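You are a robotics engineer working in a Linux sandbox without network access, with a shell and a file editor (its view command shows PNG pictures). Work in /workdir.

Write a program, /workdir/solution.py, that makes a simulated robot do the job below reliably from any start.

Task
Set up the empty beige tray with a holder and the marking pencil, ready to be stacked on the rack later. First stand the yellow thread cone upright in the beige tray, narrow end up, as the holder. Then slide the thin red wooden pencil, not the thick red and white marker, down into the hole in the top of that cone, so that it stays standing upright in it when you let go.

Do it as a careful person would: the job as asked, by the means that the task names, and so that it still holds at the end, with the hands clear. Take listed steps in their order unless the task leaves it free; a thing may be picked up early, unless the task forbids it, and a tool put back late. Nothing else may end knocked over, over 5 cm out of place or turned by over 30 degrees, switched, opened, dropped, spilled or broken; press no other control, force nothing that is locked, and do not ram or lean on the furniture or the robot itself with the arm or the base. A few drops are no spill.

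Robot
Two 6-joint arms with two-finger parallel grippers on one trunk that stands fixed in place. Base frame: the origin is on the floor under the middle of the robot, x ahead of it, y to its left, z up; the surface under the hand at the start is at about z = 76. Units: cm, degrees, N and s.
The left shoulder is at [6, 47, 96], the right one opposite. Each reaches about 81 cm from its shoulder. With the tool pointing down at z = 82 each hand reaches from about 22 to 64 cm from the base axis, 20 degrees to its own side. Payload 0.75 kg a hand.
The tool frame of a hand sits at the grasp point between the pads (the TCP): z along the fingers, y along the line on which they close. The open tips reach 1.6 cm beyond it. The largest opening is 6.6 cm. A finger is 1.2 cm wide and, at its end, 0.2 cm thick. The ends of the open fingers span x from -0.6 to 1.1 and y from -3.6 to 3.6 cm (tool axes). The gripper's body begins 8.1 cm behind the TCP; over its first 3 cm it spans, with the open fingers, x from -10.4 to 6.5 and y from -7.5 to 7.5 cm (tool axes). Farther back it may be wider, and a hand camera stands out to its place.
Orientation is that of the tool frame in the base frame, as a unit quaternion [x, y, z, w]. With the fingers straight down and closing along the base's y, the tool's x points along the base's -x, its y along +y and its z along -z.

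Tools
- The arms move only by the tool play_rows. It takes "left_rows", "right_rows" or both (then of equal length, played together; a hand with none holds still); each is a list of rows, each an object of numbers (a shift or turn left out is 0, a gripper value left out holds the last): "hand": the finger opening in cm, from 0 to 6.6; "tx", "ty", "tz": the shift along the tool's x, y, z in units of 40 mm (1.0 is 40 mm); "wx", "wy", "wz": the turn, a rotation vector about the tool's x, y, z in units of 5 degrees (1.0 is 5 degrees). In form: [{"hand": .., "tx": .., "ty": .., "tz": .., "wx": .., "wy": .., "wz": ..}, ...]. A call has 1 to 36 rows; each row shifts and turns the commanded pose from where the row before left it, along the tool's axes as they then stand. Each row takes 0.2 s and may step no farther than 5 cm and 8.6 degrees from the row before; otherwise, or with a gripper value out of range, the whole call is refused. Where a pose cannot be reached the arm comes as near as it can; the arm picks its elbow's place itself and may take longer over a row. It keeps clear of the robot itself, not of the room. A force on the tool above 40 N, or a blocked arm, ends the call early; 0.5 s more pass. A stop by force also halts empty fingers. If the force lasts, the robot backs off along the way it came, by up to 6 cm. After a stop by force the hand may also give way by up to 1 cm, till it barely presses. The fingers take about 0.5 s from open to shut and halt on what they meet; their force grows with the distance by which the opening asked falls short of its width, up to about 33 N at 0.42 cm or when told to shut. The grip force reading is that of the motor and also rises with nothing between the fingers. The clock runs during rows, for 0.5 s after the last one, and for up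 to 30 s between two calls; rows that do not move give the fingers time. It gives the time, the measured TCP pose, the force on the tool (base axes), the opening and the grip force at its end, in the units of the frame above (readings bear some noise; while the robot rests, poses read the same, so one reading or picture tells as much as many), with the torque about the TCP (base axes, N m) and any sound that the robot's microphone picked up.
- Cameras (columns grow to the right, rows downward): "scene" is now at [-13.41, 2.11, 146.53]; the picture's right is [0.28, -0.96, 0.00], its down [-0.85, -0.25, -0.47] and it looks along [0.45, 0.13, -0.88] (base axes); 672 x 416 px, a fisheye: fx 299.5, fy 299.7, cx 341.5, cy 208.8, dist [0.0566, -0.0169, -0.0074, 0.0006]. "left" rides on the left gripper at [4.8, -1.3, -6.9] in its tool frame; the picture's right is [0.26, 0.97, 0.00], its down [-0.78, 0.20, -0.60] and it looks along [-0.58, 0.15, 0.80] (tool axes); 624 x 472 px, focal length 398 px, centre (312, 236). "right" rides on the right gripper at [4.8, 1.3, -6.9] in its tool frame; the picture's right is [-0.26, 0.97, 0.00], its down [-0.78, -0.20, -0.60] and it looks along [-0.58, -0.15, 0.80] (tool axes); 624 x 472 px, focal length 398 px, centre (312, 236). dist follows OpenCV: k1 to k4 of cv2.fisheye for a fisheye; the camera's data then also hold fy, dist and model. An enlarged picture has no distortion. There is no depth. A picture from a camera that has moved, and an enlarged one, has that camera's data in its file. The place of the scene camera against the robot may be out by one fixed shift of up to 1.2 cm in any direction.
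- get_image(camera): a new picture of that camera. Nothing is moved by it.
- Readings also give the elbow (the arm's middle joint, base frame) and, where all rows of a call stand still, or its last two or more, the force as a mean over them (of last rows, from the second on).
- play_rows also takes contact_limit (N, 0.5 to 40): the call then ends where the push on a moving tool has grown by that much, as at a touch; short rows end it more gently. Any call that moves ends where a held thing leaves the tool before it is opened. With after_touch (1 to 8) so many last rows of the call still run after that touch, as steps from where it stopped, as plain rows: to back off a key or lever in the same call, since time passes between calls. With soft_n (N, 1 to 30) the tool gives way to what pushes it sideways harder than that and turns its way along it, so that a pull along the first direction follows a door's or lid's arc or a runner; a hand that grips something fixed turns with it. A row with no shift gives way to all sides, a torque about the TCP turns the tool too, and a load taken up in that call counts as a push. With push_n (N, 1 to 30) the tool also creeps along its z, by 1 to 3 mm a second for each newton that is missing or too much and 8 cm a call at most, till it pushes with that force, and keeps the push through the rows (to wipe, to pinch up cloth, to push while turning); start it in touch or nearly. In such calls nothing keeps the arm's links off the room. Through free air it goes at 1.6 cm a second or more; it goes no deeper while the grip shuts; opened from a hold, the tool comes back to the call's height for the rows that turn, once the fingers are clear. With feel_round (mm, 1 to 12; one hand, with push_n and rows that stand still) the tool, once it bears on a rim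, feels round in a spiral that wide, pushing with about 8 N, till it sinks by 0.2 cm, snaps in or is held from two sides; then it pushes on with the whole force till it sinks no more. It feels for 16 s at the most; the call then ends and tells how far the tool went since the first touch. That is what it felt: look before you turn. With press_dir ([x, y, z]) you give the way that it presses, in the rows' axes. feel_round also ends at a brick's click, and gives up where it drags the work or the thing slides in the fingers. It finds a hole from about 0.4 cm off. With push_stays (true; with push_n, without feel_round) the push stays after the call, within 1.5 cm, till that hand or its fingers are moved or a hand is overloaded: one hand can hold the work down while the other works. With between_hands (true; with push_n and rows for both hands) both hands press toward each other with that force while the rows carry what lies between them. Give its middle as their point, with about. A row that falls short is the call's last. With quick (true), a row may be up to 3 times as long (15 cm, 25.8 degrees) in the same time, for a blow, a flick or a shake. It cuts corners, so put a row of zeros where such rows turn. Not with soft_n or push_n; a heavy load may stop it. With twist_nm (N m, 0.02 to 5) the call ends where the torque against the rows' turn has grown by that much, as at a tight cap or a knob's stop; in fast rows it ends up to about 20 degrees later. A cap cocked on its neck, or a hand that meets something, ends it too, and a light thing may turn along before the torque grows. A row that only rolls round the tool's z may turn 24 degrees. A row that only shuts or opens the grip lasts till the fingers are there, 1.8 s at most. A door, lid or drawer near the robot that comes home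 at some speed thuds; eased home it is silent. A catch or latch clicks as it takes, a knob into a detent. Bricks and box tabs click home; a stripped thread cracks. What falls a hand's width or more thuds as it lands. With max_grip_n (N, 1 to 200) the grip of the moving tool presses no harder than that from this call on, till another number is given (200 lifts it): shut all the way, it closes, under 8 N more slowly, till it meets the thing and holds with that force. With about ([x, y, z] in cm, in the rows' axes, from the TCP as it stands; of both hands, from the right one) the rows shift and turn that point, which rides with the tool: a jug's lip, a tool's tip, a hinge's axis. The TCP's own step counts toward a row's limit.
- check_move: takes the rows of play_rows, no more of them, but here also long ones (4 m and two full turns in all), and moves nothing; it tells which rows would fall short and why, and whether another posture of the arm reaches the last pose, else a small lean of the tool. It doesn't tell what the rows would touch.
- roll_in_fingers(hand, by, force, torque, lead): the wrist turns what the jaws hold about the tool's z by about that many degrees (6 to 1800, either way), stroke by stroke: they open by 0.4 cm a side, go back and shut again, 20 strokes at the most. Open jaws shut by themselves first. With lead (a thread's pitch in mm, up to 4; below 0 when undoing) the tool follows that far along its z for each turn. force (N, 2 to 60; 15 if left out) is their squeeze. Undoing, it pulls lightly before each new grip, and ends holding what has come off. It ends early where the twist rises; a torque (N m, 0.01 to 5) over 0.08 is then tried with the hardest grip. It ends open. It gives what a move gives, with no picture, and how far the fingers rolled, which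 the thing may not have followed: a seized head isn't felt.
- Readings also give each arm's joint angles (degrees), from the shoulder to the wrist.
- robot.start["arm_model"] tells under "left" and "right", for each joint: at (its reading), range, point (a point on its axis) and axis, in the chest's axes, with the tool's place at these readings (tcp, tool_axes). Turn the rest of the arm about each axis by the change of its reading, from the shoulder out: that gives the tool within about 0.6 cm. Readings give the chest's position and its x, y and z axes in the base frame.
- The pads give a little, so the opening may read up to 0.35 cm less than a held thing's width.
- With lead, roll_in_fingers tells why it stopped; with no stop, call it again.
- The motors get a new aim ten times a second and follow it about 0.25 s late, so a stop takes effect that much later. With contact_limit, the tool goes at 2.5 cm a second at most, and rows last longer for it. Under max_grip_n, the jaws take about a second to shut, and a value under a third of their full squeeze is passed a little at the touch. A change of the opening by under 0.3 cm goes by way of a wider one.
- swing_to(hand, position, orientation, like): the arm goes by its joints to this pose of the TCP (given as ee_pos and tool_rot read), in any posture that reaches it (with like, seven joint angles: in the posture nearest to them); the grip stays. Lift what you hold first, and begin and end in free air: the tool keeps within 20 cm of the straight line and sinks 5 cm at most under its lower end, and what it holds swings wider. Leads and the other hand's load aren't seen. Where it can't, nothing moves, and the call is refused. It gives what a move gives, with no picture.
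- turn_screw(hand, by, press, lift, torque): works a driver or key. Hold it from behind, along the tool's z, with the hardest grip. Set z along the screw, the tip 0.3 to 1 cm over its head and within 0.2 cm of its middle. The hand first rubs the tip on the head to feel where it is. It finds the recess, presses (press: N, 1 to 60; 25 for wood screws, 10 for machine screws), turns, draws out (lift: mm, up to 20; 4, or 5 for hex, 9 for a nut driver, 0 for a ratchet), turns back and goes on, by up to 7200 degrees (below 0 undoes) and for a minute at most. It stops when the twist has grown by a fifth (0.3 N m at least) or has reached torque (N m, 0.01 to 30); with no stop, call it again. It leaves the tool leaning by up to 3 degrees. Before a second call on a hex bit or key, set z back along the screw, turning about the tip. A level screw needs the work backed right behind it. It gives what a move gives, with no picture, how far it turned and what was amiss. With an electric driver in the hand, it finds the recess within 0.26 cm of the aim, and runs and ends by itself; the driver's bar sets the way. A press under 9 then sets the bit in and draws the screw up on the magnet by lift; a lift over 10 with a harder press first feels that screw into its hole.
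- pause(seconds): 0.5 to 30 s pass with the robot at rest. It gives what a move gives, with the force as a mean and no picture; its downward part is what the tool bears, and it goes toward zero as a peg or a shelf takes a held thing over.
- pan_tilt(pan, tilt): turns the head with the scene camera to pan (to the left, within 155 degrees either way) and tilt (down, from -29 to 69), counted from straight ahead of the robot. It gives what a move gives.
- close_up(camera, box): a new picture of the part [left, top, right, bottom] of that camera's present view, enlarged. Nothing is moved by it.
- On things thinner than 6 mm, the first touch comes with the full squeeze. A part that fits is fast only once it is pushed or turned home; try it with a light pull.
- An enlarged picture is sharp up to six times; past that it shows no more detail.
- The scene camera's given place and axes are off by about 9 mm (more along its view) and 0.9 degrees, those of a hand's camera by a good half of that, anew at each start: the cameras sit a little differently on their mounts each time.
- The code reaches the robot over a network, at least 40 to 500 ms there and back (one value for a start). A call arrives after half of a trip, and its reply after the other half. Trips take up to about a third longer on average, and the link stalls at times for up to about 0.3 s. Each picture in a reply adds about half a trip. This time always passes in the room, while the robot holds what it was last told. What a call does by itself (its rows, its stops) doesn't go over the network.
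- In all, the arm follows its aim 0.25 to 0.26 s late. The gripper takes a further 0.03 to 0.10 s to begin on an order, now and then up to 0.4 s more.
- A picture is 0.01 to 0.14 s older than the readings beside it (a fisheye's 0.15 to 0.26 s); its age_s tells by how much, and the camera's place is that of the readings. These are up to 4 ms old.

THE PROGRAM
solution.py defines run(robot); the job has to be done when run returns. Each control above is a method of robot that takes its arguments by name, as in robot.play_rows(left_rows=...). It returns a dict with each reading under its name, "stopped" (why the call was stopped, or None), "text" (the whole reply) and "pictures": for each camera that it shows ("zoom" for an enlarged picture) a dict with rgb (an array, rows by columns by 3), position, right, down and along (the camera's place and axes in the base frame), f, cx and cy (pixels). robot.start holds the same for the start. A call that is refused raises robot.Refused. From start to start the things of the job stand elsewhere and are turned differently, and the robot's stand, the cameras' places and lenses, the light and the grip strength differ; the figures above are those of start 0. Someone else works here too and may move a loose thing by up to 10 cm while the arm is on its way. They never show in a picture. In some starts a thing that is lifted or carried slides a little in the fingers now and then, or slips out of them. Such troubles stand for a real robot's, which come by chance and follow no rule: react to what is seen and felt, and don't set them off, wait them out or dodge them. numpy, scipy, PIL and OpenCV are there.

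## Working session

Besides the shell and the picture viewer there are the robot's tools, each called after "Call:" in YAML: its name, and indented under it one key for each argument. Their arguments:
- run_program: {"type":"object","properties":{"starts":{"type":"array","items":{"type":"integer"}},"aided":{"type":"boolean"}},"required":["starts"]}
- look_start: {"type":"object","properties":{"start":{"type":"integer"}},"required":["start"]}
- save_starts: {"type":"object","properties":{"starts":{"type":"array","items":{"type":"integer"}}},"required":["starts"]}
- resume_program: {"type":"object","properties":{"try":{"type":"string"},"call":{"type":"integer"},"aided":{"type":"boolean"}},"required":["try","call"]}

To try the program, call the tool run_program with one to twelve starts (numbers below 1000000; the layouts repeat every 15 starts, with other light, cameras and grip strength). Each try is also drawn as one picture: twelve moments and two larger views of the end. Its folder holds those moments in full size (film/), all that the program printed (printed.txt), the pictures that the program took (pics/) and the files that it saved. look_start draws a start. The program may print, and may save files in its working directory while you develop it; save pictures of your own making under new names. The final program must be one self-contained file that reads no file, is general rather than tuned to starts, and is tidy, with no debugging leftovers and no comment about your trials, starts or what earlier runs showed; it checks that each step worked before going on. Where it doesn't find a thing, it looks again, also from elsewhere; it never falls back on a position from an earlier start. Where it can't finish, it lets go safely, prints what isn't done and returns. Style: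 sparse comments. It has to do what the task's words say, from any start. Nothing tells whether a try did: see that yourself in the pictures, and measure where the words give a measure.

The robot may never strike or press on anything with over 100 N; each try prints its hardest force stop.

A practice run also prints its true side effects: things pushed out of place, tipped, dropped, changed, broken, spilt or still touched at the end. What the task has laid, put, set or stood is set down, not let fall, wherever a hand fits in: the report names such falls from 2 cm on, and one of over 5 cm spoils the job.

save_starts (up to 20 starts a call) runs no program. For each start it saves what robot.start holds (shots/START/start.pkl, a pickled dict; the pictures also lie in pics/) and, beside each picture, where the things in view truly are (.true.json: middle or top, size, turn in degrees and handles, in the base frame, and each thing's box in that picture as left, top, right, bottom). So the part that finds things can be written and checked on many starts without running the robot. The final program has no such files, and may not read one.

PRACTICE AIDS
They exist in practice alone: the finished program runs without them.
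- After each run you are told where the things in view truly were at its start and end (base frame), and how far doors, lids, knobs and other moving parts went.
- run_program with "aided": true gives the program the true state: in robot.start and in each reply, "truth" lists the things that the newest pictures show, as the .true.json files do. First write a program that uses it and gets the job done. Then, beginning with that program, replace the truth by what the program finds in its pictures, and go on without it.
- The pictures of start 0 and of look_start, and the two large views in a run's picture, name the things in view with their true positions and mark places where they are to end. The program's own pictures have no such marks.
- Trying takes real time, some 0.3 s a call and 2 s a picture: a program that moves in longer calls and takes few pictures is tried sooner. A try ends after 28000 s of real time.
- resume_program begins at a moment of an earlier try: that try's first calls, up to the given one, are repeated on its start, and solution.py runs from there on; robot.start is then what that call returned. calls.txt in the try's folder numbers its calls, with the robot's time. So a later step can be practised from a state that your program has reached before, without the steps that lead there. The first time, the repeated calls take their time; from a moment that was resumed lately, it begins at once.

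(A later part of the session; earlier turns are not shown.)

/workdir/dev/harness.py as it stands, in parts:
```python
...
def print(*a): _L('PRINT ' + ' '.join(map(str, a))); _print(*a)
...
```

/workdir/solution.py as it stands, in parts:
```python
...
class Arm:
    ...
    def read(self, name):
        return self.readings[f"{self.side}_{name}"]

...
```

```bash
cd /workdir && sed -n 330,720p solution.py
```

```text
    best = (None, 0.0)
    for yaw, grid in turned_grids(at_height(centre, TABLE + 1.0), half, step, yaws):
        red, yellow, bright = np.moveaxis(view.tint_at(grid), -1, 0)
        beige = (np.abs(red) < 0.15) & (np.abs(yellow) < 0.25) & (bright > 0.2)
        level = cv2.GaussianBlur(np.log(bright + 0.05), (0, 0), 1.2)
        sides = []
        for axis in (0, 1):
            shade = np.minimum(*either_side(level, 6, axis)) - level
            shade = np.clip(shade / 0.12, -0.3, 1) * np.logical_and(*either_side(beige, 6, axis)) * beige
            shade = ndimage.uniform_filter1d(shade, int((2 * TRAY_HALF[1 - axis] - 2) / step), 1 - axis)
            sides += either_side(ndimage.uniform_filter1d(shade, 3, axis), round((TRAY_HALF[axis] - 0.2) / step), axis)
        score = sum(np.sqrt(np.maximum(side, 0) + 0.05) for side in sides)**2 / 16 - 0.05
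        score *= cv2.blur(beige.astype(np.float32), (40, 60)) > 0.3
        i = np.unravel_index(score.argmax(), score.shape)
        if score[i] > best[1]:
            best = (Tray(at_height(grid[i], TABLE), yaw), float(score[i]))
    return best


class Table:
    """Where the table top is bare, and where the lamp stands on it."""

    def __init__(self, view):
        self.grid = table_grid((15, 76), (-65, 55), 0.5, TABLE)
        red, yellow, bright = np.moveaxis(view.tint_at(self.grid), -1, 0)
        self.bare = (np.abs(red) < 0.13) & (yellow > -0.3) & (bright > 0.5)
        pink = ndimage.distance_transform_edt((red > 0.17) & (yellow < -0.22) & (bright > 0.3))
        self.lamp = self.grid[pink >= pink.max() / 2].mean(0) - [1.5, 0, 0] if pink.max() > 4 else None

    def room(self, without):
        """Per grid point: the distance to the nearest thing or edge, not counting a rod that has gone."""
        gone = apart(self.grid[:, :, None], without.at(np.arange(0, 20.0, 2))).min(-1) < 4
        return 0.5 * ndimage.distance_transform_edt(np.pad(self.bare | gone, 1))[1:-1, 1:-1]


def paint(tint):
    """How much a tint is the pencil's red rather than the lamp's pink or a dark corner."""
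    red, yellow, bright = np.moveaxis(tint, -1, 0)
    red = (red - 2.0 * np.clip(-yellow - 0.33, 0, 0.15)) / np.sqrt(bright + 0.03)
    return np.clip(red, 0, 1) * np.clip((bright - 0.05) / 0.08, 0, 1)


def pure_red(tint):
    return (tint[..., 1] > -0.38 * tint[..., 0]) & (tint[..., 2] > 0.25)


def red_strokes(view, centre, half, count=4):
    """The most likely places of a thin red line of the pencil's length lying on the table."""
    step, found = 0.25, []
    for yaw, grid in turned_grids(at_height(centre, TABLE + 0.5), half, step, range(0, 180, 3)):
        tint = view.tint_at(grid)
        red = paint(tint)
        ridge = np.clip((red - np.maximum(*either_side(red, 3, 1))) / 0.2, 0, 1)
        ridge *= (np.minimum(*either_side(tint[..., 2], 4, 1)) > 0.3) & pure_red(tint) & (grid[..., 0] < FAR_LIMIT)
        score = ndimage.uniform_filter1d(ridge, int(13 / step), 0)
        score -= 0.5 * np.maximum(*either_side(score, int(16 / step), 0))
        for _ in range(2):
            i, j = np.unravel_index(score.argmax(), score.shape)
            found.append((score[i, j], grid[i, j], heading(yaw)))
            score[max(0, i - 60):i + 60, max(0, j - 12):j + 12] = 0
    strokes = []
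    for score, middle, axis in sorted(found, key=lambda f: -f[0]):
        if score > 0.15 and all(norm(middle - other.at(8.6)) > 5 for other in strokes):
            strokes.append(Rod(middle - 8.6 * axis, axis))
    return strokes[:count]


def trace_pencil(view, guess, slack, span=(1.5, 14.8)):
    """The plane through the camera that holds the pencil: its normal, and how clear the line is."""
    heights = np.linspace(*span, 60)
    heights = heights[view.shows(view.project(guess.at(heights)), 2)]
    if len(heights) < 12:
        return None, 0.0
    heights = np.linspace(heights[0], heights[-1], 60)
    side = unit(np.cross(guess.axis, guess.foot - view.p))
    step = 0.05
    offsets = step * np.arange(-round((slack + 1) / step), round((slack + 1) / step) + 1)
    strip = guess.at(heights)[:, None] + offsets[:, None] * side
    red = paint(view.tint_at(strip))
    core = ndimage.uniform_filter1d(red, 11, 1)
    ground = np.maximum(*either_side(ndimage.uniform_filter1d(red, 3, 1), 14, 1))
    ridge = np.clip((core - ground) / 0.25, 0, 1)
    ends = np.arange(20, len(offsets) - 20, 2)
    t, rows = np.linspace(0, 1, 60), np.arange(60)
    lines = np.rint(ends[:, None, None] * (1 - t) + ends[None, :, None] * t).astype(int)
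    scores = (ridge[rows, lines] + 0.2 * (core - ground)[rows, lines]).mean(-1)
    line = lines[np.unravel_index(scores.argmax(), scores.shape)]
    good = ridge[rows, line] > 0.4
    if good.sum() < 12:
        return None, 0.0
    window = line[good, None] + np.arange(-13, 14)
    excess = red[rows[good, None], window] - ground[rows, line][good, None]
    mass = np.clip(excess / excess.max(1, keepdims=True) * 4 - 1, 0, 1)
    middle = (mass * offsets[window]).sum(1) / mass.sum(1)
    weight = np.ones(len(middle))
    for _ in range(6):
        fit = np.polyfit(heights[good], middle, 1, w=weight)
        weight = 1 / np.hypot(1, (np.polyval(fit, heights[good]) - middle) / 0.04)
    a, b = (guess.at(h) + np.polyval(fit, h) * side - view.p for h in span)
    return unit(np.cross(a, b)), float(ridge[rows, line].mean())


def pencil_ends(view, guess, slack, hidden_below=-99.0):
    """Slides the pattern of point, paint, ferrule and eraser along a line: shift and match."""
    step = 0.05
    heights = np.arange(-slack - 2, PENCIL_LENGTH + slack + 2, step)
    side = unit(np.cross(guess.axis, guess.foot - view.p))
    tint = view.tint_at(guess.at(heights)[:, None] + np.arange(-8, 9)[:, None] * 0.1 * side)
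    red = paint(tint)
    flanks = np.array([red[:, :2].mean(1), red[:, -2:].mean(1)])
    ridge = red[:, 5:12].max(1) - flanks.min(0)
    core = tint[:, 7:10].mean(1)
    wood = np.clip((core[:, 1] - 0.75 * core[:, 0]) / 0.1, 0, 1) * (ridge > 0.08) * (core[:, 1] > 0.1)
    seen = ((core[:, 2] > 0.25) | (ridge > 0.5)) & (heights > hidden_below) & (flanks.max(0) < 0.6)
    painted = (np.clip((ridge - 0.1) / 0.2, 0, 1) * (1 - wood) * 2 - 1) * seen
    shifts = np.arange(-slack, slack + step, step)
    h = heights - shifts[:, None]
    point, body, ferrule = (1.0 * ((h > a) & (h < b)) for a, b in ((0.4, 1.5), (1.5, PENCIL_LENGTH), (14.7, 16.1)))
    match = ((body - 2 * ferrule) @ painted + (point - ferrule) @ (wood * seen)) * step
    match -= 0.5 * np.maximum(np.abs(shifts) - 2.5, 0)
    return float(np.median(shifts[match > match.max() - 0.03])), float(match.max())


def crossing(planes, guess):
    """The rod in which two planes (normal, point) meet, level with a guess."""
    normals = [normal for normal, _ in planes]
    axis = unit(np.cross(*normals))
    axis *= np.sign(axis @ guess.axis)
    return Rod(np.linalg.solve([*normals, axis], [n @ p for n, p in planes] + [axis @ guess.foot]), axis)


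def at_rest(view, pencil, tray):
    """Moves a pencil along the lines of sight to where the table, the tray's floor and its rim bear it."""
    along = np.linspace(-0.5, 0.5, 70) * PENCIL_LENGTH
    slopes = np.linspace(-0.4, 0.4, 81)
    for _ in range(3):
        inside = tray.inside(pencil.at(along + PENCIL_LENGTH / 2))
        ground = np.full(70, TRAY_FLOOR * (inside.mean() > 0))
        if inside.max() > 0.8 and inside.min() < -0.8:
            ground = np.where(np.abs(inside) < 0.3, TRAY_RIM, TRAY_FLOOR * (inside > 0))
        middles = (ground - np.outer(slopes, along)).max(1) + 0.01 * np.abs(slopes)
        heights = TABLE + 0.4 + middles.min() + slopes[middles.argmin()] * along[[0, -1]]
        a, b = map(view.along_ray, pencil.at([0, PENCIL_LENGTH]), heights)
        pencil = Rod((a + b) / 2 - unit(b - a) * PENCIL_LENGTH / 2, unit(b - a))
    return pencil


def lying_pencil(view, guess, slack, tray):
    """The pencil lying near a guess, and how much of its pattern is seen (cm)."""
    for reach in (slack, 0.4):
        normal, _ = trace_pencil(view, guess, reach)
        if normal is None:
            return None, 0.0
        level = frame(guess.axis, UP)[:, 0]
        guess = at_rest(view, crossing([(normal, view.p), (level, guess.foot)], guess), tray)
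    shift, match = pencil_ends(view, guess, slack + 1.5)
    tint = view.tint_at(guess.at(shift + np.linspace(2, 14, 30)))
    if np.sum(pure_red(tint) & (paint(tint) > 0.3)) < 0.4 * np.sum(paint(tint) > 0.3):
        return None, 0.0
    return Rod(guess.at(shift), guess.axis), match


def standing_pencil(views, guess, slack, cone):
    """The pencil over or in the cone's hole, from two views, or None."""
    hidden = (cone.at(CONE_HEIGHT) - guess.foot) @ guess.axis
    for reach in (slack, 0.5):
        normals = [trace_pencil(view, guess, reach, (max(hidden + 0.8, 1.5), 13.0))[0] for view in views]
        if any(normal is None for normal in normals):
            return None
        guess = crossing([(normal, view.p) for normal, view in zip(normals, views)], guess)
    if hidden > 3:
        return guess
    shifts, matches = np.transpose([pencil_ends(view, guess, 3.5, hidden) for view in views])
    if matches.max() < 2.5:
        return None
    agreed = abs(shifts[0] - shifts[1]) < 1
    return Rod(guess.at(shifts.mean() if agreed else shifts[matches.argmax()]), guess.axis)


def holds_pencil(view, cone):
    """Whether the pencil's red shows on the white top of the cone's tube."""
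    disc = table_grid((-1, 1.01), (-1, 1.01), 0.1, 0.0).reshape(-1, 3)
    red, yellow, _ = view.tint_at(cone.at(CONE_HEIGHT) + disc[apart(disc, 0) < 1.05]).T
    return np.mean((red > 0.35) & (yellow < red)) > 0.09


class Eyes:
    """The cameras; `shift` is the scene camera's error as a hand's camera has measured it."""

    def __init__(self, robot):
        self.robot, self.shift = robot, np.zeros(3)
        self.colours = {side: table_colour(View(robot.start["pictures"][side])) for side in ("left", "right")}
        robot.pan_tilt(pan=-10, tilt=52)
        self.wide = View(robot.get_image(camera="scene")["pictures"]["scene"])
        self.colours["scene"] = table_colour(self.wide)

    def developed(self, picture, camera):
        view = View(picture, self.colours[camera])
        if camera == "scene":
            view.p += self.shift
        return view

    def view(self, camera):
        return self.developed(self.robot.get_image(camera=camera)["pictures"][camera], camera)

    def zoom(self, point, half):
        radius = min(half * self.wide.f[0] / norm(point - self.wide.p), self.wide.size[1] / 2 - 1)
        middle = np.clip(self.wide.project(point - self.shift), radius, self.wide.size - radius)
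        box = np.r_[middle - radius, middle + radius].tolist()
        return self.developed(self.robot.close_up(camera="scene", box=box)["pictures"]["zoom"], "scene")


class Arm:
    """One arm: its kinematics, and moves given as poses in the base frame."""

    def __init__(self, robot, readings, side):
        self.robot, self.readings, self.side = robot, readings, side
        model = robot.start["arm_model"][side]
        point = np.array(model["point"])
        self.shoulder = point[1] + robot.start["chest position"]
        self.upper, self.fore = norm(point[3] - point[1]), norm(point[5] - point[3])
        self.hand = norm(model["tcp"] - point[5])
        self.bend = angle(point[3] - point[1], UP) * np.sign(point[3][0] - point[1][0]) - model["at"][1]
        self.limits = np.delete(model["range"], 2, axis=0)
        self.sign = 1.0 if side == "right" else -1.0

    def read(self, name):
        return self.readings[f"{self.side}_{name}"]

    @property
    def p(self):
        return np.array(self.read("ee_pos"), float)

    @property
    def R(self):
        return Rotation.from_quat(self.read("tool_rot")).as_matrix()

    @property
    def pose(self):
        return self.p, self.R

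    @property
    def width(self):
        return self.read("grip_width")

    def bearing(self, p):
        return azimuth(p - self.shoulder)

    def posed(self, p, pitch, lean=0.0, roll=0.0):
        """Tool axes at p: pitch from straight up in the arm's plane, lean out of it, roll."""
        return euler("Z", self.bearing(p)) @ euler("YXZ", [pitch, lean, roll])

    def angles(self, p, R):
        a = Rotation.from_matrix(euler("Z", -self.bearing(p)) @ R).as_euler("YXZ", degrees=True)
        return np.array([a[0] % 360, a[1], a[2]])

    def links(self, wrist):
        """The pitch of the upper arm and of the forearm for a place of the wrist."""
        r, z = apart(wrist, self.shoulder), wrist[2] - self.shoulder[2]
        d = np.hypot(r, z)
        upper = np.arctan2(r, z) - np.arccos(min(1.0, (self.upper**2 + d**2 - self.fore**2) / (2 * self.upper * d)))
        fore = np.arctan2(r - self.upper * np.sin(upper), z - self.upper * np.cos(upper))
        return np.degrees(upper), np.degrees(fore) % 360

    def joints(self, p, R):
        """Joint angles for a pose, or None where it is out of reach."""
        wrist = p - self.hand * R[:, 2]
        out = wrist - self.shoulder
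        if not 15 < norm(out) < self.upper + self.fore - 1.4 or norm(out[:2]) < 9:
            return None
        upper, fore = self.links(wrist)
        M = euler("ZY", [azimuth(out), fore]).T @ R
        twist = (azimuth(M[:, 2]) + 90) % 180 - 90 if norm(M[:2, 2]) > 0.02 else 0.0
        M = euler("Z", -twist) @ M
        pitch = np.degrees(np.arctan2(M[0, 2], M[2, 2]))
        roll = azimuth((euler("Y", -pitch) @ M)[:, 0])
        lift = upper - self.bend
        q = np.array([azimuth(out), lift, fore - lift, twist, pitch, roll])
        if np.any(q < self.limits[:, 0] + 1) or np.any(q > self.limits[:, 1] - 1):
            return None
        return np.insert(q * [self.sign, 1, 1, self.sign, 1, self.sign], 2, 0.0)

    def elbow(self, p, R):
        """How far the elbow is bent at a pose; the straighter it is, the more friction reads as force."""
        joints = self.joints(p, R)
        return 0.0 if joints is None else joints[3]

    def nearest(self, p, angles, elbow=50.0):
        """The pose with these angles, drawn toward the middle of the arm's range till it is in reach."""
        R = self.posed(p, *angles)
        inward = at_height(self.shoulder + 42 * heading(self.bearing(p)), p[2]) - p
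        places = (p + share * inward for share in np.linspace(0, 1, 61))
        return next((place for place in places if self.elbow(place, R) > elbow), p), R

    def line(self, start, end, shares):
        """Poses along a straight line; the lean fades where the wrist is straight, lest it flip over."""
        def kink(p, pitch):
            return pitch - self.links(p - self.hand * self.posed(p, pitch)[:, 2])[1] + 1e-9

        angles = np.array([self.angles(*start), self.angles(*end)])
        kinks = np.array([kink(start[0], angles[0, 0]), kink(end[0], angles[1, 0])])
        poses = []
        for share in shares:
            weights = np.array([1 - share, share])
            p, (pitch, _, roll) = weights @ [start[0], end[0]], weights @ angles
            lean = weights * np.clip(2 * kink(p, pitch) / kinks - 1, 0, 1) @ angles[:, 1]
            poses.append((p, self.posed(p, pitch, lean, roll)))
        return poses

    def turn_to(self, end):
        return norm(self.angles(*end) - self.angles(*self.pose)) + abs(self.bearing(end[0]) - self.bearing(self.p))

    def rows(self, poses):
        steps = [[*((p1 - p0) @ R0 / 4), *(turn_vector(R0.T @ R1) / 5)]
                 for (p0, R0), (p1, R1) in zip(poses, poses[1:])]
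        return [dict(zip(("tx", "ty", "tz", "wx", "wy", "wz"), map(float, step))) for step in steps]

    def route(self, p, R):
        """Stops that lead to a pose over the things on the table, turning the hand near the robot."""
        high = max(p[2], TRAVEL_HEIGHT)
        old, new = self.angles(*self.pose), self.angles(p, R)
        stops = [(at_height(self.p, TRAVEL_HEIGHT), old)] if self.p[2] < TRAVEL_HEIGHT - 3 else []
        if norm(new - old) > 30:
            stops += [(np.array([min(place[0], 36.0), place[1], high]), angles)
                      for place, angles in ((self.p, old), (p, new)) if place[0] > 38]
        return [self.nearest(*stop) for stop in [*stops, (at_height(p, high), new), (p, new)]]

    def can_pass(self, stops, opening=None):
        """Whether the arm reaches these poses; the robot judges that with the fingers as they stand."""
        if opening and abs(self.width - opening) > 0.3:
            self.grip(opening)
        poses = [self.pose]
        for stop in stops:
            poses += self.line(poses[-1], stop, np.linspace(0, 1, 36 // len(stops) + 1)[1:])
        try:
            return "fall short" not in self.robot.check_move(**{f"{self.side}_rows": self.rows(poses)})["text"]
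        except self.robot.Refused:
            return False

    def order(self, control, **arguments):
        try:
            reply = control(**arguments)
        except self.robot.Refused as refusal:
            raise Setback(f"the {self.side} arm refused a move: {refusal}") from refusal
        self.readings.update(reply)
        if reply["stopped"]:
            raise Setback(f"the {self.side} arm was stopped: {reply['stopped']}")

    def play(self, rows, **options):
        """Plays rows; false where one of them fell short."""
        for i in range(0, len(rows), 36):
            self.order(self.robot.play_rows, **{f"{self.side}_rows": rows[i:i + 36]}, **options)
            if "out of reach" in self.readings["text"]:
                return False
        return True

    def eased(self, end, speed, spin):
        """Rows to a pose, of about `speed` cm and `spin` degrees each."""
        count = int(np.ceil(1.35 * max(norm(end[0] - self.p) / speed, self.turn_to(end) / spin, 0.1)))
        while True:
            t = np.linspace(0, 1, count + 1)
            poses = self.line(self.pose, end, 0.3 * t + 0.7 * t * t * (3 - 2 * t))
            if all(norm(turn_vector(a[1].T @ b[1])) < 8.3 for a, b in zip(poses, poses[1:])):
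                return self.rows(poses)
            count += 2

    def move(self, p, R=None, speed=3.0, spin=7.0):
        """Goes to a pose, and starts again where the arm stalls as its wrist passes through straight."""
        end = (p, self.R if R is None else R)
        for _ in range(4):
            if self.play(self.eased(end, speed, spin)) or abs(self.read("joint angles")[5]) > 5:
                return

    def reach(self, p, R=None, within=0.3, **pace):
        """Goes to a pose and takes up what the soft joints leave of the way."""
        R = self.R if R is None else R
        for _ in range(3):
            self.move(p, R, **pace)
            if norm((p - self.p) * [1, 1, 0.5]) < within and norm(turn_vector(R.T @ self.R)) < 2:
                break

    def travel(self, p, R, within=0.5):
        *stops, end = self.route(p, R)
        for stop in stops:
            if norm(stop[0] - end[0]) > 1:
                self.move(*stop)
        self.reach(*end, within=within)

    def grip(self, opening, **options):
        self.play([{"hand": float(opening)}, {}, {}], **options)
```

```bash
cd /workdir && sed -n 720,1050p solution.py
```

```text
    def press_down(self):
        """Creeps down till the hand or its load bears on something, then takes the push off."""
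        for _ in range(7):
            height = self.p[2]
            played = self.play([{}] * 7, push_n=2.5, press_dir=(-self.R[2]).tolist())
            if played and height - self.p[2] < 0.25 and self.read("force")[2] > 1.5:
                return self.move(self.p + 0.45 * UP)
        raise Setback("the hand found nothing to bear on")

    def unlock_elbow(self):
        """A straight elbow may fold the wrong way; bending the wrist past its limit starts it the right way."""
        for _ in range(5):
            joints = self.read("joint angles")
            if joints[3] > self.bend + 5:
                return
            R = self.posed(self.p, *self.angles(*self.pose) + [self.limits[4, 1] + 6 - joints[5], 0, 0])
            self.move(self.p + self.hand * (R[:, 2] - self.R[:, 2]), R)
        raise Setback(f"the {self.side} elbow is locked")

    def park(self):
        p = np.array([28.0, -50.0 * self.sign, 112.0])
        R = self.posed(p, 180)
        self.unlock_elbow()
        if norm(self.p - p) > 4 or angle(self.R[:, 2], -UP) > 10:
            self.travel(p, R, within=3)
        if abs(self.read("joint angles")[4]) > 90:
            self.order(self.robot.swing_to, hand=self.side, position=p.tolist(), like=self.joints(p, R).tolist(),
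                       orientation=Rotation.from_matrix(R).as_quat().tolist())


@dataclass
class Grasp:
    """A hold on a rod: how far from its foot, from which side, and the tool's pitch against it."""
    arm: Arm
    height: float
    side: np.ndarray
    pitch: float
    flip: float = 0.0
    ahead: float = 0.0
    roll: float = None

    def pose(self, rod, back=0.0):
        R = frame(rod.axis, self.side) @ euler("YZ", [self.pitch, self.flip])
        p = rod.at(self.height) - self.ahead * R[:, 2]
        pitch, lean, roll = self.arm.angles(p, R)
        self.roll = roll if self.roll is None else self.roll + wrap(roll - self.roll)
        return p - back * R[:, 2], self.arm.posed(p, pitch, lean, np.clip(self.roll, -168, 168))

    @property
    def held(self):
        """The rod in the tool's frame once the pads have centred it."""
        axis = UP @ euler("YZ", [self.pitch, self.flip])
        return Rod(np.array([0, 0, self.ahead]) - self.height * axis, axis)


def placing(held, goal, facing):
    """The tool pose that brings a held rod to a goal, with the hand facing that way round it."""
    R = frame(goal.axis, facing) @ frame(held.axis, np.array([-1.0, 0.0, 1.0])).T
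    return goal.foot - R @ held.foot, R


def hand_balls(p, R, opening):
    """The hand as balls: their middles and radii, the fingertips first."""
    y = opening / 2
    half = [(0, y + 0.1, 1.2, 0.4), (0, y + 0.7, -1.5, 0.9), (0, y + 1.5, -5, 1.8), (0, 5.2, -10.5, 2.6),
            (4.8, 1.0, -8.5, 2.4), (-7.6, 2.0, -11, 3.5), (0, 0, -11, 3.5), (0, 0, -16, 4.0), (0, 0, -21, 4.5)]
    balls = np.array([(x, sign * y, z, r) for x, y, z, r in half for sign in (1, -1)])
    return p + balls[:, :3] @ R.T, balls[:, 3]


class Job:
    def __init__(self, robot):
        readings = dict(robot.start)
        self.arms = [Arm(robot, readings, side) for side in ("right", "left")]
        self.eyes = self.table = self.tray = self.cone = self.pencil = None
        self.cone_set_down = False
        self.cone_done = False
        self.load = self.holder = self.held = self.glimpse = self.ground = None
        self.missed_holds = []
        self.robot = robot

    def step(self):
        """Looks at the table and does the next thing that is missing; true once nothing is."""
        self.survey()
        self.cone_done = self.cone_set_down and self.cone.tilt < 6 and self.tray.inside(self.cone.foot) > 3.3
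        if not self.cone_done:
            if self.pencil is not None:
                self.pencil = self.search(self.find_pencil, self.pencil.at(8.6))
            self.move_cone()
            return False
        if holds_pencil(self.eyes.zoom(self.cone.at(9.0), 11), self.cone):
            return True
        self.pencil = self.search(self.find_pencil, self.pencil and self.pencil.at(8.6))
        if self.pencil is None:
            raise Setback("the pencil is not to be seen")
        grasp = self.plan_pencil()
        if grasp is None:
            self.move_cone(to_free_pencil=True)
        else:
            self.move_pencil(grasp)
        return False

    # Looking

    def looks(self, near):
        if near is not None:
            yield self.eyes.zoom(near, 19), near, 19
        for y in (-12, 22, -40):
            centre = np.array([42.0, y, TABLE])
            yield self.eyes.zoom(centre, 38), centre, 38
        for arm in self.arms:
            for y, way in ((45, 0), (45, 90), (12, 90), (12, 0)):
                p, way = np.array([30.0, -y * arm.sign, 106.0]), heading(way * arm.sign)
                arm.travel(p, frame(-UP, -way), within=3)
                yield self.eyes.view(arm.side), at_height(p, TABLE) + 15 * way, 28
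            arm.park()

    def search(self, find, near):
        """Looks where a thing was, then over the table, then through the hands' cameras."""
        found = next(filter(None, (find(*look) for look in self.looks(near))), None)
        for arm in self.arms:
            arm.park()
        return found

    def find_cone(self, view, centre, half):
        cone = find_cone(view)
        return cone and (half > 20 and find_cone(self.eyes.zoom(cone.at(5.6), 11)) or cone)

    def find_tray(self, view, centre, half):
        tray, clearness = find_tray(view, centre, half)
        return tray if clearness > 0.35 else None

    def find_pencil(self, view, centre, half):
        fits = []
        for stroke in red_strokes(view, centre, half):
            from_hand = view.p[2] < 130
            closer = view if from_hand else self.eyes.zoom(stroke.at(8.6), 13)
            for guess in (stroke, Rod(stroke.at(PENCIL_LENGTH), -stroke.axis)):
                fits.append(lying_pencil(closer, guess, 2.5, self.tray))
            if max(match for _, match in fits) > 13:
                break
        pencil, match = max(fits, key=lambda fit: fit[1], default=(None, 0.0))
        return pencil if match > (11.5 if half < 20 else 7.5) else None

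    def survey(self):
        for arm in self.arms:
            arm.park()
        self.eyes = self.eyes or Eyes(self.robot)
        self.table = Table(self.eyes.view("scene"))
        self.cone = self.search(self.find_cone, self.cone and self.cone.at(5.6))
        if self.cone is None:
            raise Setback("the yellow cone is not to be seen")
        self.tray = self.search(self.find_tray, self.tray and self.tray.centre)
        if self.tray is None:
            raise Setback("the beige tray is not to be seen")

    def calibrate(self, error):
        error = flat(error)
        self.eyes.shift += error
        self.tray.centre += error
        self.table.grid += error
        if self.table.lamp is not None:
            self.table.lamp += error

    # Room to move

    def clearance(self, pose, opening, cone=None):
        """The least gap between the hand and the table, the tray's rim, the lamp and the cone."""
        middles, radii = hand_balls(*pose, opening)
        z = middles[:, 2] - TABLE
        gaps = [np.where(radii > 2, z, 99), np.hypot(self.tray.inside(middles), np.maximum(z - TRAY_RIM, 0)),
                FAR_LIMIT - middles[:, 0]]
        if self.table.lamp is not None:
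            gaps.append(np.hypot(np.maximum(apart(middles, self.table.lamp) - 5.8, 0), np.maximum(z - 3.5, 0)))
            gaps += [apart(middles, self.table.lamp + [x, 0, 0]) - 2.5 for x in (-1.5, 2, 6, 10, 14)]
        if cone is not None:
            gaps += [np.linalg.norm(middles - cone.at(h), axis=1) - r for h, r in ((2, 3.3), (5.5, 3), (9.4, 2.7))]
        return (np.min(gaps, axis=0) - radii).min()

    def possible(self, arm, poses, opening, cone=None, gap=0.5):
        return all(arm.joints(*pose) is not None and self.clearance(pose, opening, cone) > gap for pose in poses)

    def room(self):
        rod = self.cone if self.load is None else getattr(self, self.load)
        return np.minimum(self.table.room(rod), -self.tray.inside(self.table.grid))

    def clear_spot(self, *arms):
        """The roomiest place on the table that these arms reach."""
        grid = self.table.grid
        score = np.minimum(self.room(), 11) - np.maximum(0, 31 - grid[..., 0]) - 0.03 * apart(grid, arms[0].p)
        if self.table.lamp is not None:
            score -= 0.7 * np.maximum(0, 21 - apart(grid, self.table.lamp))
        for arm in arms:
            score -= 0.5 * np.maximum(0, np.abs(apart(grid, arm.shoulder) - 43) - 8)
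        return grid[np.unravel_index(score.argmax(), score.shape)].copy()

    def free_for_cone(self, place):
        room = self.room().flat[apart(self.table.grid, place).argmin()]
        return room > 3.8 or self.tray.inside(place) > 4.3 or apart(place, self.cone.foot) < 1.5

    # The cone

    def cone_goals(self, to_free_pencil):
        """Places in the tray, the middle first, that leave a fallen pencil free."""
        offsets = sorted(product((0, -3, 3, -5.3, 5.3), (0, -2.3, 2.3)), key=lambda offset: np.hypot(*offset))
        goals = [Rod(self.tray.centre + euler("Z", self.tray.yaw) @ [*offset, TRAY_FLOOR], UP) for offset in offsets]
        if self.pencil is None:
            return goals
        goals = [goal for goal in goals if apart(self.pencil.at(np.arange(18.0)), goal.foot).min() > 4.3]
        freeing = [goal for goal in goals if next(self.pencil_grasps(goal), None)]
        return freeing if to_free_pencil else freeing or goals

    def cone_grasps(self, arm, to_stand=True):
        if self.cone.tilt < 45:
            for offset, pitch in product((0, 20, -20), (150, 135, 120, 165, 110, 180)):
                yield Grasp(arm, 7.4, heading(arm.bearing(self.cone.foot) + offset), pitch)
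        else:
            ways = product((125, 115, 135, 105), [0]) if to_stand else product((90, 70, 110), (0, 180))
            for lean, (pitch, flip) in product((0, 12, -12), ways):
                yield Grasp(arm, 6.8, turn(lean * self.cone.axis) @ -UP, pitch, flip)

    def cone_moves(self, to_free_pencil):
        """Grasps and goals: into the tray, or else to a place from which that can be done."""
        arms = sorted(self.arms, key=lambda arm: apart(self.cone.foot, arm.shoulder) - 10 * arm.sign)
        for goal in self.cone_goals(to_free_pencil):
            yield from ((grasp, goal) for arm in arms for grasp in self.cone_grasps(arm))
        for arm in [] if to_free_pencil else arms:
            spot = self.clear_spot(arm) if self.cone.tilt > 45 else self.clear_spot(*arms)
            if self.cone.tilt > 45 or apart(spot, self.cone.foot) > 5:
                yield from ((grasp, Rod(spot, UP)) for grasp in self.cone_grasps(arm))
            for way in (120, -120) if self.cone.tilt > 45 else ():
                axis = unit(heading(arm.bearing(spot) + way) - 0.1 * UP)
                yield from ((grasp, Rod(spot + 3.1 * UP - 5 * axis, axis)) for grasp in self.cone_grasps(arm, False))

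    def cone_pose(self, arm, held, goal):
        return placing(held, goal, heading(arm.bearing(goal.foot)) if goal.tilt < 45 else -UP)

    def move_cone(self, to_free_pencil=False):
        checks = 0
        for grasp, goal in self.cone_moves(to_free_pencil):
            arm = grasp.arm
            p, R = self.cone_pose(arm, grasp.held, goal)
            poses = [grasp.pose(self.cone, 9.5), grasp.pose(self.cone), (p + CARRY_GAP * UP, R), (p, R)]
            if checks < 40 and self.possible(arm, poses, OPEN) and all(abs(arm.joints(*pose)[5]) > 5 for pose in poses):
                checks += 1
                if arm.can_pass(arm.route(*poses[0]) + poses[1:], OPEN):
                    break
        else:
            raise Setback("the pencil is out of reach" if to_free_pencil else "the cone is out of reach")
        uncalibrated = self.eyes.shift.copy()
        self.take_cone(grasp)
        goal = Rod(goal.foot + self.eyes.shift - uncalibrated, goal.axis)
        self.carry_cone(goal)
        if self.tray.inside(goal.foot) > 0:
            self.follow_tray(goal)
        self.lower_cone()

    def take_cone(self, grasp):
        arm, cone = grasp.arm, self.cone
        arm.grip(OPEN, max_grip_n=16)
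        arm.travel(*grasp.pose(cone, 9.5))
        for back, leeway in ((9.5, 7.0), (4.5, 1.8), (0.3, 1.3), (0.3, 1.3), (0.3, 1.3)):
            seen = track_cone(self.eyes.view(arm.side), cone)
            error = seen and seen.at(grasp.height) - cone.at(grasp.height)
            if seen is None or norm(error) > leeway:
                raise Setback("the cone is not where the hand expected it")
            from_above = back == 9.5 and find_cone(self.eyes.zoom(cone.at(5.6), 12))
            if from_above:
                if norm(from_above.at(5.6) - cone.at(5.6)) > 1.2:
                    raise Setback("the cone has been moved")
                self.calibrate(error)
            self.cone = cone = Rod(cone.foot + error, cone.axis)
            p, R = grasp.pose(cone, back)
            if norm(p - arm.p) > 0.5:
                arm.reach(p, R, within=0.25, speed=1.2)
            elif back < 1:
                break
        arm.grip(0)
        self.load, self.holder, self.held = "cone", arm, cone.seen_from(*arm.pose).centred()
        self.ground, self.cone_set_down = underside(self.held.carried_to(*arm.pose)), False
        if not 3.9 < arm.width < 5.7:
            raise Setback("the fingers did not close on the cone's body")
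        self.glimpse = self.cone_in_hand()
        if cone.tilt > 6:
            self.held, self.ground = self.glimpse, underside(self.glimpse.carried_to(*arm.pose))

    def cone_in_hand(self):
        arm = self.holder
        seen = track_cone(self.eyes.view(arm.side), self.held.carried_to(*arm.pose), 20.0)
        if seen is None or arm.width < 1.5:
            raise Setback("the cone has left the fingers")
        return seen.seen_from(*arm.pose).centred()

    def cone_slid(self):
        seen = self.cone_in_hand()
        slid = norm(seen.at(7.0) - self.glimpse.at(7.0)) > 0.9 or angle(seen.axis, self.glimpse.axis) > 6
        if slid:
            self.held = self.glimpse = seen
        return slid

    def carry_cone(self, goal):
        """Carries the cone low over the table, with a look at it after every stretch."""
        arm = self.holder
        for _ in range(30):
            p, R = self.cone_pose(arm, self.held, goal)
            end = arm.nearest(p + CARRY_GAP * UP, arm.angles(p, R), elbow=0.0)
            way, swing = apart(end[0], arm.p), arm.turn_to(end)
            lifted = underside(self.held.carried_to(*arm.pose)) > self.ground + CARRY_GAP - 0.7
            if lifted and way < 0.7 and swing < 4:
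                return
            p, R = arm.line(arm.pose, end, [lifted / max(1.0, way / 5, swing / 25)])[0]
            arm.move(p + UP * (self.ground + CARRY_GAP - underside(self.held.carried_to(p, R))), R, speed=1.0, spin=5.0)
            if self.cone_slid():
                cone = self.held.carried_to(*arm.pose)
                if cone.tilt < 15 and self.free_for_cone(cone.foot):
                    raise Setback("the cone has slid in the fingers")
        raise Setback("the cone could not be carried to its place")

    def follow_tray(self, goal):
        """Makes sure that the tray is under the cone before it is lowered."""
        offset = goal.foot - self.tray.centre
        for _ in range(3):
            view = self.eyes.zoom(self.tray.centre + 3 * UP, 24)
            tray, clearness = find_tray(view, self.tray.centre, 26)
            self.tray = tray if clearness > 0.25 else self.tray
            cone = self.held.carried_to(*self.holder.pose)
            seen = track_cone(view, cone, 2.0)
            if seen:
                self.calibrate(cone.at(3.0) - view.along_ray(seen.at(3.0), cone.at(3.0)[2]))
            goal = Rod(self.tray.centre + offset, UP)
```

```bash
cd /workdir && sed -n 1050,1400p solution.py
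```

```text
            goal = Rod(self.tray.centre + offset, UP)
            if apart(goal.foot, cone.foot) < 1.3:
                return
            if self.holder.joints(*self.cone_pose(self.holder, self.held, goal)) is None:
                raise Setback("the tray has been moved")
            self.carry_cone(goal)

    def lower_cone(self):
        arm = self.holder
        gap = underside(self.held.carried_to(*arm.pose)) - self.ground
        if gap > 1.6:
            arm.move(arm.p - (gap - 1.3) * UP, speed=0.6)
        arm.press_down()
        self.cone = self.held.carried_to(*arm.pose)
        self.cone_set_down = True
        self.release(OPEN)

    def release(self, opening):
        self.load = None
        self.holder.grip(opening)
        self.back_off(self.holder)

    def back_off(self, arm):
        way = -9 * arm.R[:, 2]
        arm.move(*arm.nearest(arm.p + at_height(way, max(way[2] + 2, 7)), arm.angles(*arm.pose)), speed=1.5)

    # The pencil

    def insertion_poses(self, arm, held, cone):
        """Tool poses with the pencil's point over the hole, for which the way down is free too."""
        for offset in (12, 0, 25, -12):
            facing = heading(arm.bearing(cone.foot) + offset * arm.sign)
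            p, R = placing(held, Rod(cone.at(CONE_HEIGHT + 3.5), UP), facing)
            low = p - UP * min(CONE_HEIGHT + 3.5, p[2] - cone.at(CONE_HEIGHT + 1.5)[2])
            if self.possible(arm, [(p, R), (low, R)], 0.8, cone, 0.0) and arm.can_pass([(p, R), (low, R)]):
                yield p, R

    def pencil_grasps(self, cone):
        """Square holds near the eraser first; the others serve to move the pencil to a better place."""
        heights = {14.2: 0, 15.2: 1, 13.2: 1.2, 8.6: 5, 11.5: 5.1, 5.5: 5.2, 3.0: 5.3}
        pitches = {90: 0, 105: 1.1, 120: 2.2, 75: 3, 60: 6}
        leans = {0: 0, 10: 7, -10: 7, 18: 14, -18: 14}

        def cost(grasp, lean):
            p, R = grasp.pose(self.pencil)
            misses = sum(abs(grasp.height - height) < 3 for height in self.missed_holds[1:])
            return (max(heights[grasp.height], 5.5 * bool(grasp.flip)) + pitches[grasp.pitch] + leans[lean] + 3 * misses
                    + max(0, 50 - grasp.arm.elbow(p, R)) / 6 + apart(p, grasp.arm.shoulder) / 100 - grasp.arm.sign / 2)

        ways = [(Grasp(arm, height, turn(lean * self.pencil.axis) @ -UP, pitch, flip, 1.2), lean)
                for arm, height, pitch, lean, flip in product(self.arms, heights, pitches, leans, (0, 180))]
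        for grasp, _ in sorted(ways, key=lambda way: cost(*way)):
            if self.has_room(grasp, cone, 0.5) and self.clearance(self.hover(grasp), OPEN, cone) > 0.5:
                yield grasp

    def has_room(self, grasp, cone, gap):
        return self.possible(grasp.arm, [grasp.pose(self.pencil, back) for back in (0, 3)], PENCIL_OPENING, cone, gap)

    def hover(self, grasp):
        p, R = grasp.pose(self.pencil, 11)
        return grasp.arm.nearest(p + 3 * R[:, 0], grasp.arm.angles(p, R))

    def way_down(self, grasp, margin):
        """The last poses of a grasp, with a margin toward the robot's body."""
        p, R = grasp.pose(self.pencil)
        return [(p, R), (p - [margin, 0, 0.3], R)]

    def plan_pencil(self):
        for grasp in islice(self.pencil_grasps(self.cone), 200):
            if grasp.arm.can_pass(grasp.arm.route(*self.hover(grasp)) + self.way_down(grasp, 0.8), PENCIL_OPENING):
                return grasp
        return None

    def move_pencil(self, grasp):
        self.missed_holds.append(grasp.height)
        arm = self.take_pencil(self.approach_pencil(grasp))
        self.missed_holds.clear()
        spot = self.clear_spot(arm)
        arm.move(*arm.nearest(at_height(arm.p, TABLE + 17), arm.angles(*arm.pose)), speed=2.0)
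        arm.move(*arm.nearest(at_height(spot, TABLE + 17), arm.angles(*arm.pose)), speed=2.0)
        if self.held.foot[0] > 10:
            arm.move(arm.p, arm.posed(arm.p, 180))
            upright = placing(self.held, Rod(at_height(spot, TABLE + 15), UP), heading(arm.bearing(spot)))
            arm.move(*upright, spin=6.0)
            self.check_swivel()
            self.insert_pencil()
        else:
            self.lay_pencil()

    def sight_pencil(self, arm, slack):
        seen, match = lying_pencil(self.eyes.view(arm.side), self.pencil, slack, self.tray)
        if match < 3 or angle(seen.axis, self.pencil.axis) > 14:
            raise Setback("the pencil is not where the hand expected it")
        self.pencil = seen

    def approach_pencil(self, grasp):
        """Brings the hand over the pencil; picks another grasp where the closer look calls for it."""
        arm = grasp.arm
        for _ in range(4):
            arm.grip(OPEN, max_grip_n=200)
            arm.travel(*self.hover(grasp))
            self.sight_pencil(arm, 5.0)
            if self.has_room(grasp, self.cone, 0.2) and arm.can_pass(self.way_down(grasp, 0.5), PENCIL_OPENING):
                return grasp
            grasp = self.plan_pencil()
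            if grasp is None or grasp.arm is not arm:
                break
        raise Setback("the pencil cannot be taken from here")

    def take_pencil(self, grasp):
        arm = grasp.arm
        for height, slack in ((3.0, 1.5), (2.0, 1.0), (0.7, None)):
            p, R = grasp.pose(self.pencil)
            if not self.has_room(grasp, self.cone, -0.2):
                raise Setback("the pencil has been moved")
            arm.reach(p + height * UP, R, within=0.25, speed=1.5)
            if slack:
                self.sight_pencil(arm, slack)
        if abs(arm.R[2, 1]) > 0.1:
            arm.grip(1.7)
        arm.press_down()
        arm.grip(0)
        if not 0.35 < arm.width < 0.95:
            raise Setback("the fingers did not close on the pencil")
        self.load, self.holder, self.held = "pencil", arm, grasp.held
        arm.reach(arm.p + 3 * UP, within=1.0, speed=1.0)
        self.check_grip()
        return arm

    def check_grip(self):
        if self.holder.width < 0.3:
            raise Setback("the pencil has left the fingers")

    def check_swivel(self):
        """Finds out whether the pencil has turned about the line on which the fingers close."""
        self.check_grip()
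        p, R = self.holder.pose
        view = self.eyes.zoom(p - 5 * UP, 18)
        pivot = self.held.at(-self.held.foot @ self.held.axis)

        def turned(Q):
            return Rod(pivot + Q @ (self.held.foot - pivot), Q @ self.held.axis)

        guesses = [turned(euler("Y", -swivel)).carried_to(p, R) for swivel in range(-30, 101, 10)]
        traces = [(*trace_pencil(view, guess, 3.0, (1.5, 12.0)), guess) for guess in guesses]
        normal, clearness, guess = max(traces, key=lambda trace: trace[1])
        if clearness < 0.5:
            raise Setback("the pencil is not to be seen in the fingers")
        axis = crossing([(normal, view.p), (R[:, 1], p)], guess).axis @ R
        if angle(axis, self.held.axis) > 10:
            self.held = turned(turn_onto(self.held.axis, axis))

    def insert_pencil(self):
        arm = self.holder
        watcher = next(other for other in self.arms if other is not arm)
        for _ in range(4):
            pose = next(self.insertion_poses(arm, self.held, self.cone), None)
            if pose is None or norm(self.held.foot) < 11:
                raise Setback("the pencil cannot be put in as it is held")
            way = -75 * arm.sign
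            place = self.cone.at(CONE_HEIGHT + 17) - 19 * heading(way)
            watcher.travel(place, euler("ZYZ", [way, 159, -15 * arm.sign]), within=1.5)
            arm.reach(*pose, within=0.6, speed=2.0)
            if self.lower_pencil(watcher):
                self.release(3.5)
                return
            self.draw_pencil_out()
            self.cone = find_cone(self.eyes.zoom(self.cone.at(5.6), 20)) or self.cone
            if self.cone.tilt > 6 or self.tray.inside(self.cone.foot) < 3.3:
                raise Setback("the cone no longer stands in the tray")
        raise Setback("the pencil would not go into the hole")

    def watch_pencil(self, watcher, sightings, slack):
        """The pencil against the cone; `sightings` holds the cone as each of the two cameras saw it."""
        self.check_grip()
        views = [self.eyes.zoom(self.cone.at(CONE_HEIGHT + 3), 16), self.eyes.view(watcher.side)]
        cones = [track_cone(view, self.cone) for view in views]
        if not all(cones):
            return None
        hole = views[0].along_ray(cones[0].at(CONE_HEIGHT), self.cone.at(CONE_HEIGHT)[2])
        if apart(hole, self.cone.foot) > 2.5:
            return None
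        sightings[:] = sightings or cones
        views = [view.aligned(seen, self.cone) for view, seen in zip(views, sightings)]
        guess = self.held.carried_to(*self.holder.pose)
        pencil = standing_pencil(views, guess, slack, self.cone)
        if pencil is None:
            return guess if guess.foot[2] < hole[2] - 4 else None
        self.held = pencil.seen_from(*self.holder.pose)
        return pencil

    def lower_pencil(self, watcher):
        """Steers the point into the hole and the pencil down to the tray; false where that fails."""
        arm, hole, sightings, lag = self.holder, self.cone.at(CONE_HEIGHT), [], 0.0
        for look in range(18):
            pencil = self.watch_pencil(watcher, sightings, 1.5 if look else 3.5)
            if pencil is None:
                return False
            height = (pencil.foot - hole) @ pencil.axis
            miss = norm(pencil.at(-height) - hole)
            if height < -0.2 and miss > 0.6:
                return False
            if height < -6.3:
                arm.press_down()
                return self.held.carried_to(*arm.pose).foot[2] < hole[2] - 8
            if height > -0.2:
                sightings.clear()
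                straight = pencil.tilt < 2.5 or look > 5
                aimed = straight and miss < (0.27 if height < 1.9 else 0.7)
                goal = (-1.8 if height < 1.9 else 1.3) if aimed else np.clip(height, 1.1, 2.5)
            else:
                goal = max(height - 3.0, -7.3)
            axis = pencil.axis if pencil.tilt < (1.5 if height > 1.6 else 3.0) else UP
            R = turn_onto(pencil.axis, axis) @ arm.R
            p = hole + goal * axis - R @ self.held.foot
            if goal > 0:
                arm.reach(p, R, within=0.2, speed=0.6, spin=3.0)
                continue
            arm.move(p, R, speed=0.6, spin=3.0)
            lag += arm.p[2] - p[2]
            if lag > 4:
                arm.move(arm.p + lag * UP)
                return False
        return False

    def draw_pencil_out(self):
        arm = self.holder
        pencil = self.held.carried_to(*arm.pose)
        depth = self.cone.at(CONE_HEIGHT + 3.5)[2] - pencil.foot[2]
        if depth > 0 and pencil.tilt < 20:
            arm.reach(arm.p + depth * pencil.axis, within=0.6, speed=1.0)

    def lay_pencil(self):
        """Lays the pencil on a clear spot; where it hangs askew, the hand goes down round its point."""
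        arm = self.holder
        self.draw_pencil_out()
        inserters = [other for other in self.arms if apart(self.cone.foot, other.shoulder) < 78]
        spot = self.clear_spot(arm, *([] if arm in inserters else inserters))
        R = frame(-UP, heading(-90 * arm.sign))
        length, way = norm(self.held.foot), R[:, 0] * (1 if unit(self.held.foot)[0] > -0.3 else -1)
        hang = max(0.0, np.arctan2(self.held.axis @ R.T @ UP, -self.held.axis @ R.T @ way))
        end = spot + (8.6 - length) * way + 2.4 * UP
        arm.move(*arm.nearest(at_height(spot, max(arm.p[2], TABLE + 17)), arm.angles(*arm.pose)), speed=2.0)
        arm.move(*arm.nearest(arm.p, arm.angles(spot, R)))
        arc = [end + length * ((1 - np.cos(a)) * way + np.sin(a) * UP) for a in np.linspace(hang, 0, 2 + int(hang * 4))]
        for p in [arc[0] + 3 * UP, *arc]:
            arm.move(p, R, speed=1.2)
        arm.press_down()
        self.pencil = Rod(at_height(spot, TABLE + 0.4) + 8.6 * way, -way)
        self.release(PENCIL_OPENING)

    # Setbacks

    def let_go(self):
        """Sets down what is held, opens the hands and takes them away."""
        if self.load:
            with suppress(Setback):
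                self.holder.play([{}] * 3)
        if self.load == "pencil" and self.holder.width > 0.3:
            with suppress(Setback):
                self.lay_pencil()
        elif self.load == "cone" and self.holder.width > 2:
            cone = self.held.carried_to(*self.holder.pose)
            if not self.free_for_cone(cone.foot) and underside(cone) > self.ground + 1:
                with suppress(Setback):
                    self.carry_cone(Rod(self.clear_spot(self.holder), UP))
            with suppress(Setback):
                self.lower_cone()
        self.load = None
        for arm in self.arms:
            with suppress(Setback):
                if arm.width < OPEN - 0.5:
                    arm.grip(PENCIL_OPENING if arm.p[2] < TABLE + 4 and arm.width < 3 else OPEN)
            with suppress(Setback):
                if arm.p[2] < TRAVEL_HEIGHT - 5:
                    self.back_off(arm)


def run(robot):
    job, setbacks = Job(robot), []
    for _ in range(ATTEMPTS):
        try:
            if job.step():
                print("Done: the cone stands in the tray and the pencil stands in the cone.")
                return
        except (Setback, robot.Refused, ValueError) as setback:
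            print(f"Setback: {setback}")
            job.let_go()
            setbacks.append(str(setback))
            if setbacks[-5:].count(setbacks[-1]) == 5:
                break
    with suppress(Setback):
        for arm in job.arms:
            arm.park()
    if not job.cone_done:
        print("Not done: the cone does not stand in the tray.")
    print("Not done: the pencil does not stand in the cone.")
```

```bash
cd /workdir && cp solution.py final_v1.py && python3 - <<'E'
import ast,re
src=open('solution.py').read()
tree=ast.parse(src)
names=set()
for n in ast.walk(tree):
    if isinstance(n,(ast.FunctionDef,ast.ClassDef)): names.add(n.name)
    if isinstance(n,ast.ImportFrom) or isinstance(n,ast.Import):
        for a in n.names: names.add(a.asname or a.name)
for n in tree.body:
    if isinstance(n,ast.Assign):
        for t in n.targets:
            if isinstance(t,ast.Name): names.add(t.id)
for nm in sorted(names):
    c=len(re.findall(r'\b'+re.escape(nm)+r'\b',src))
    if c<2: print('unused',nm)
print('open(' in src, 'truth' in src, 'print(' , src.count('print('))
E
```

```text
unused run
False False print( 4
```

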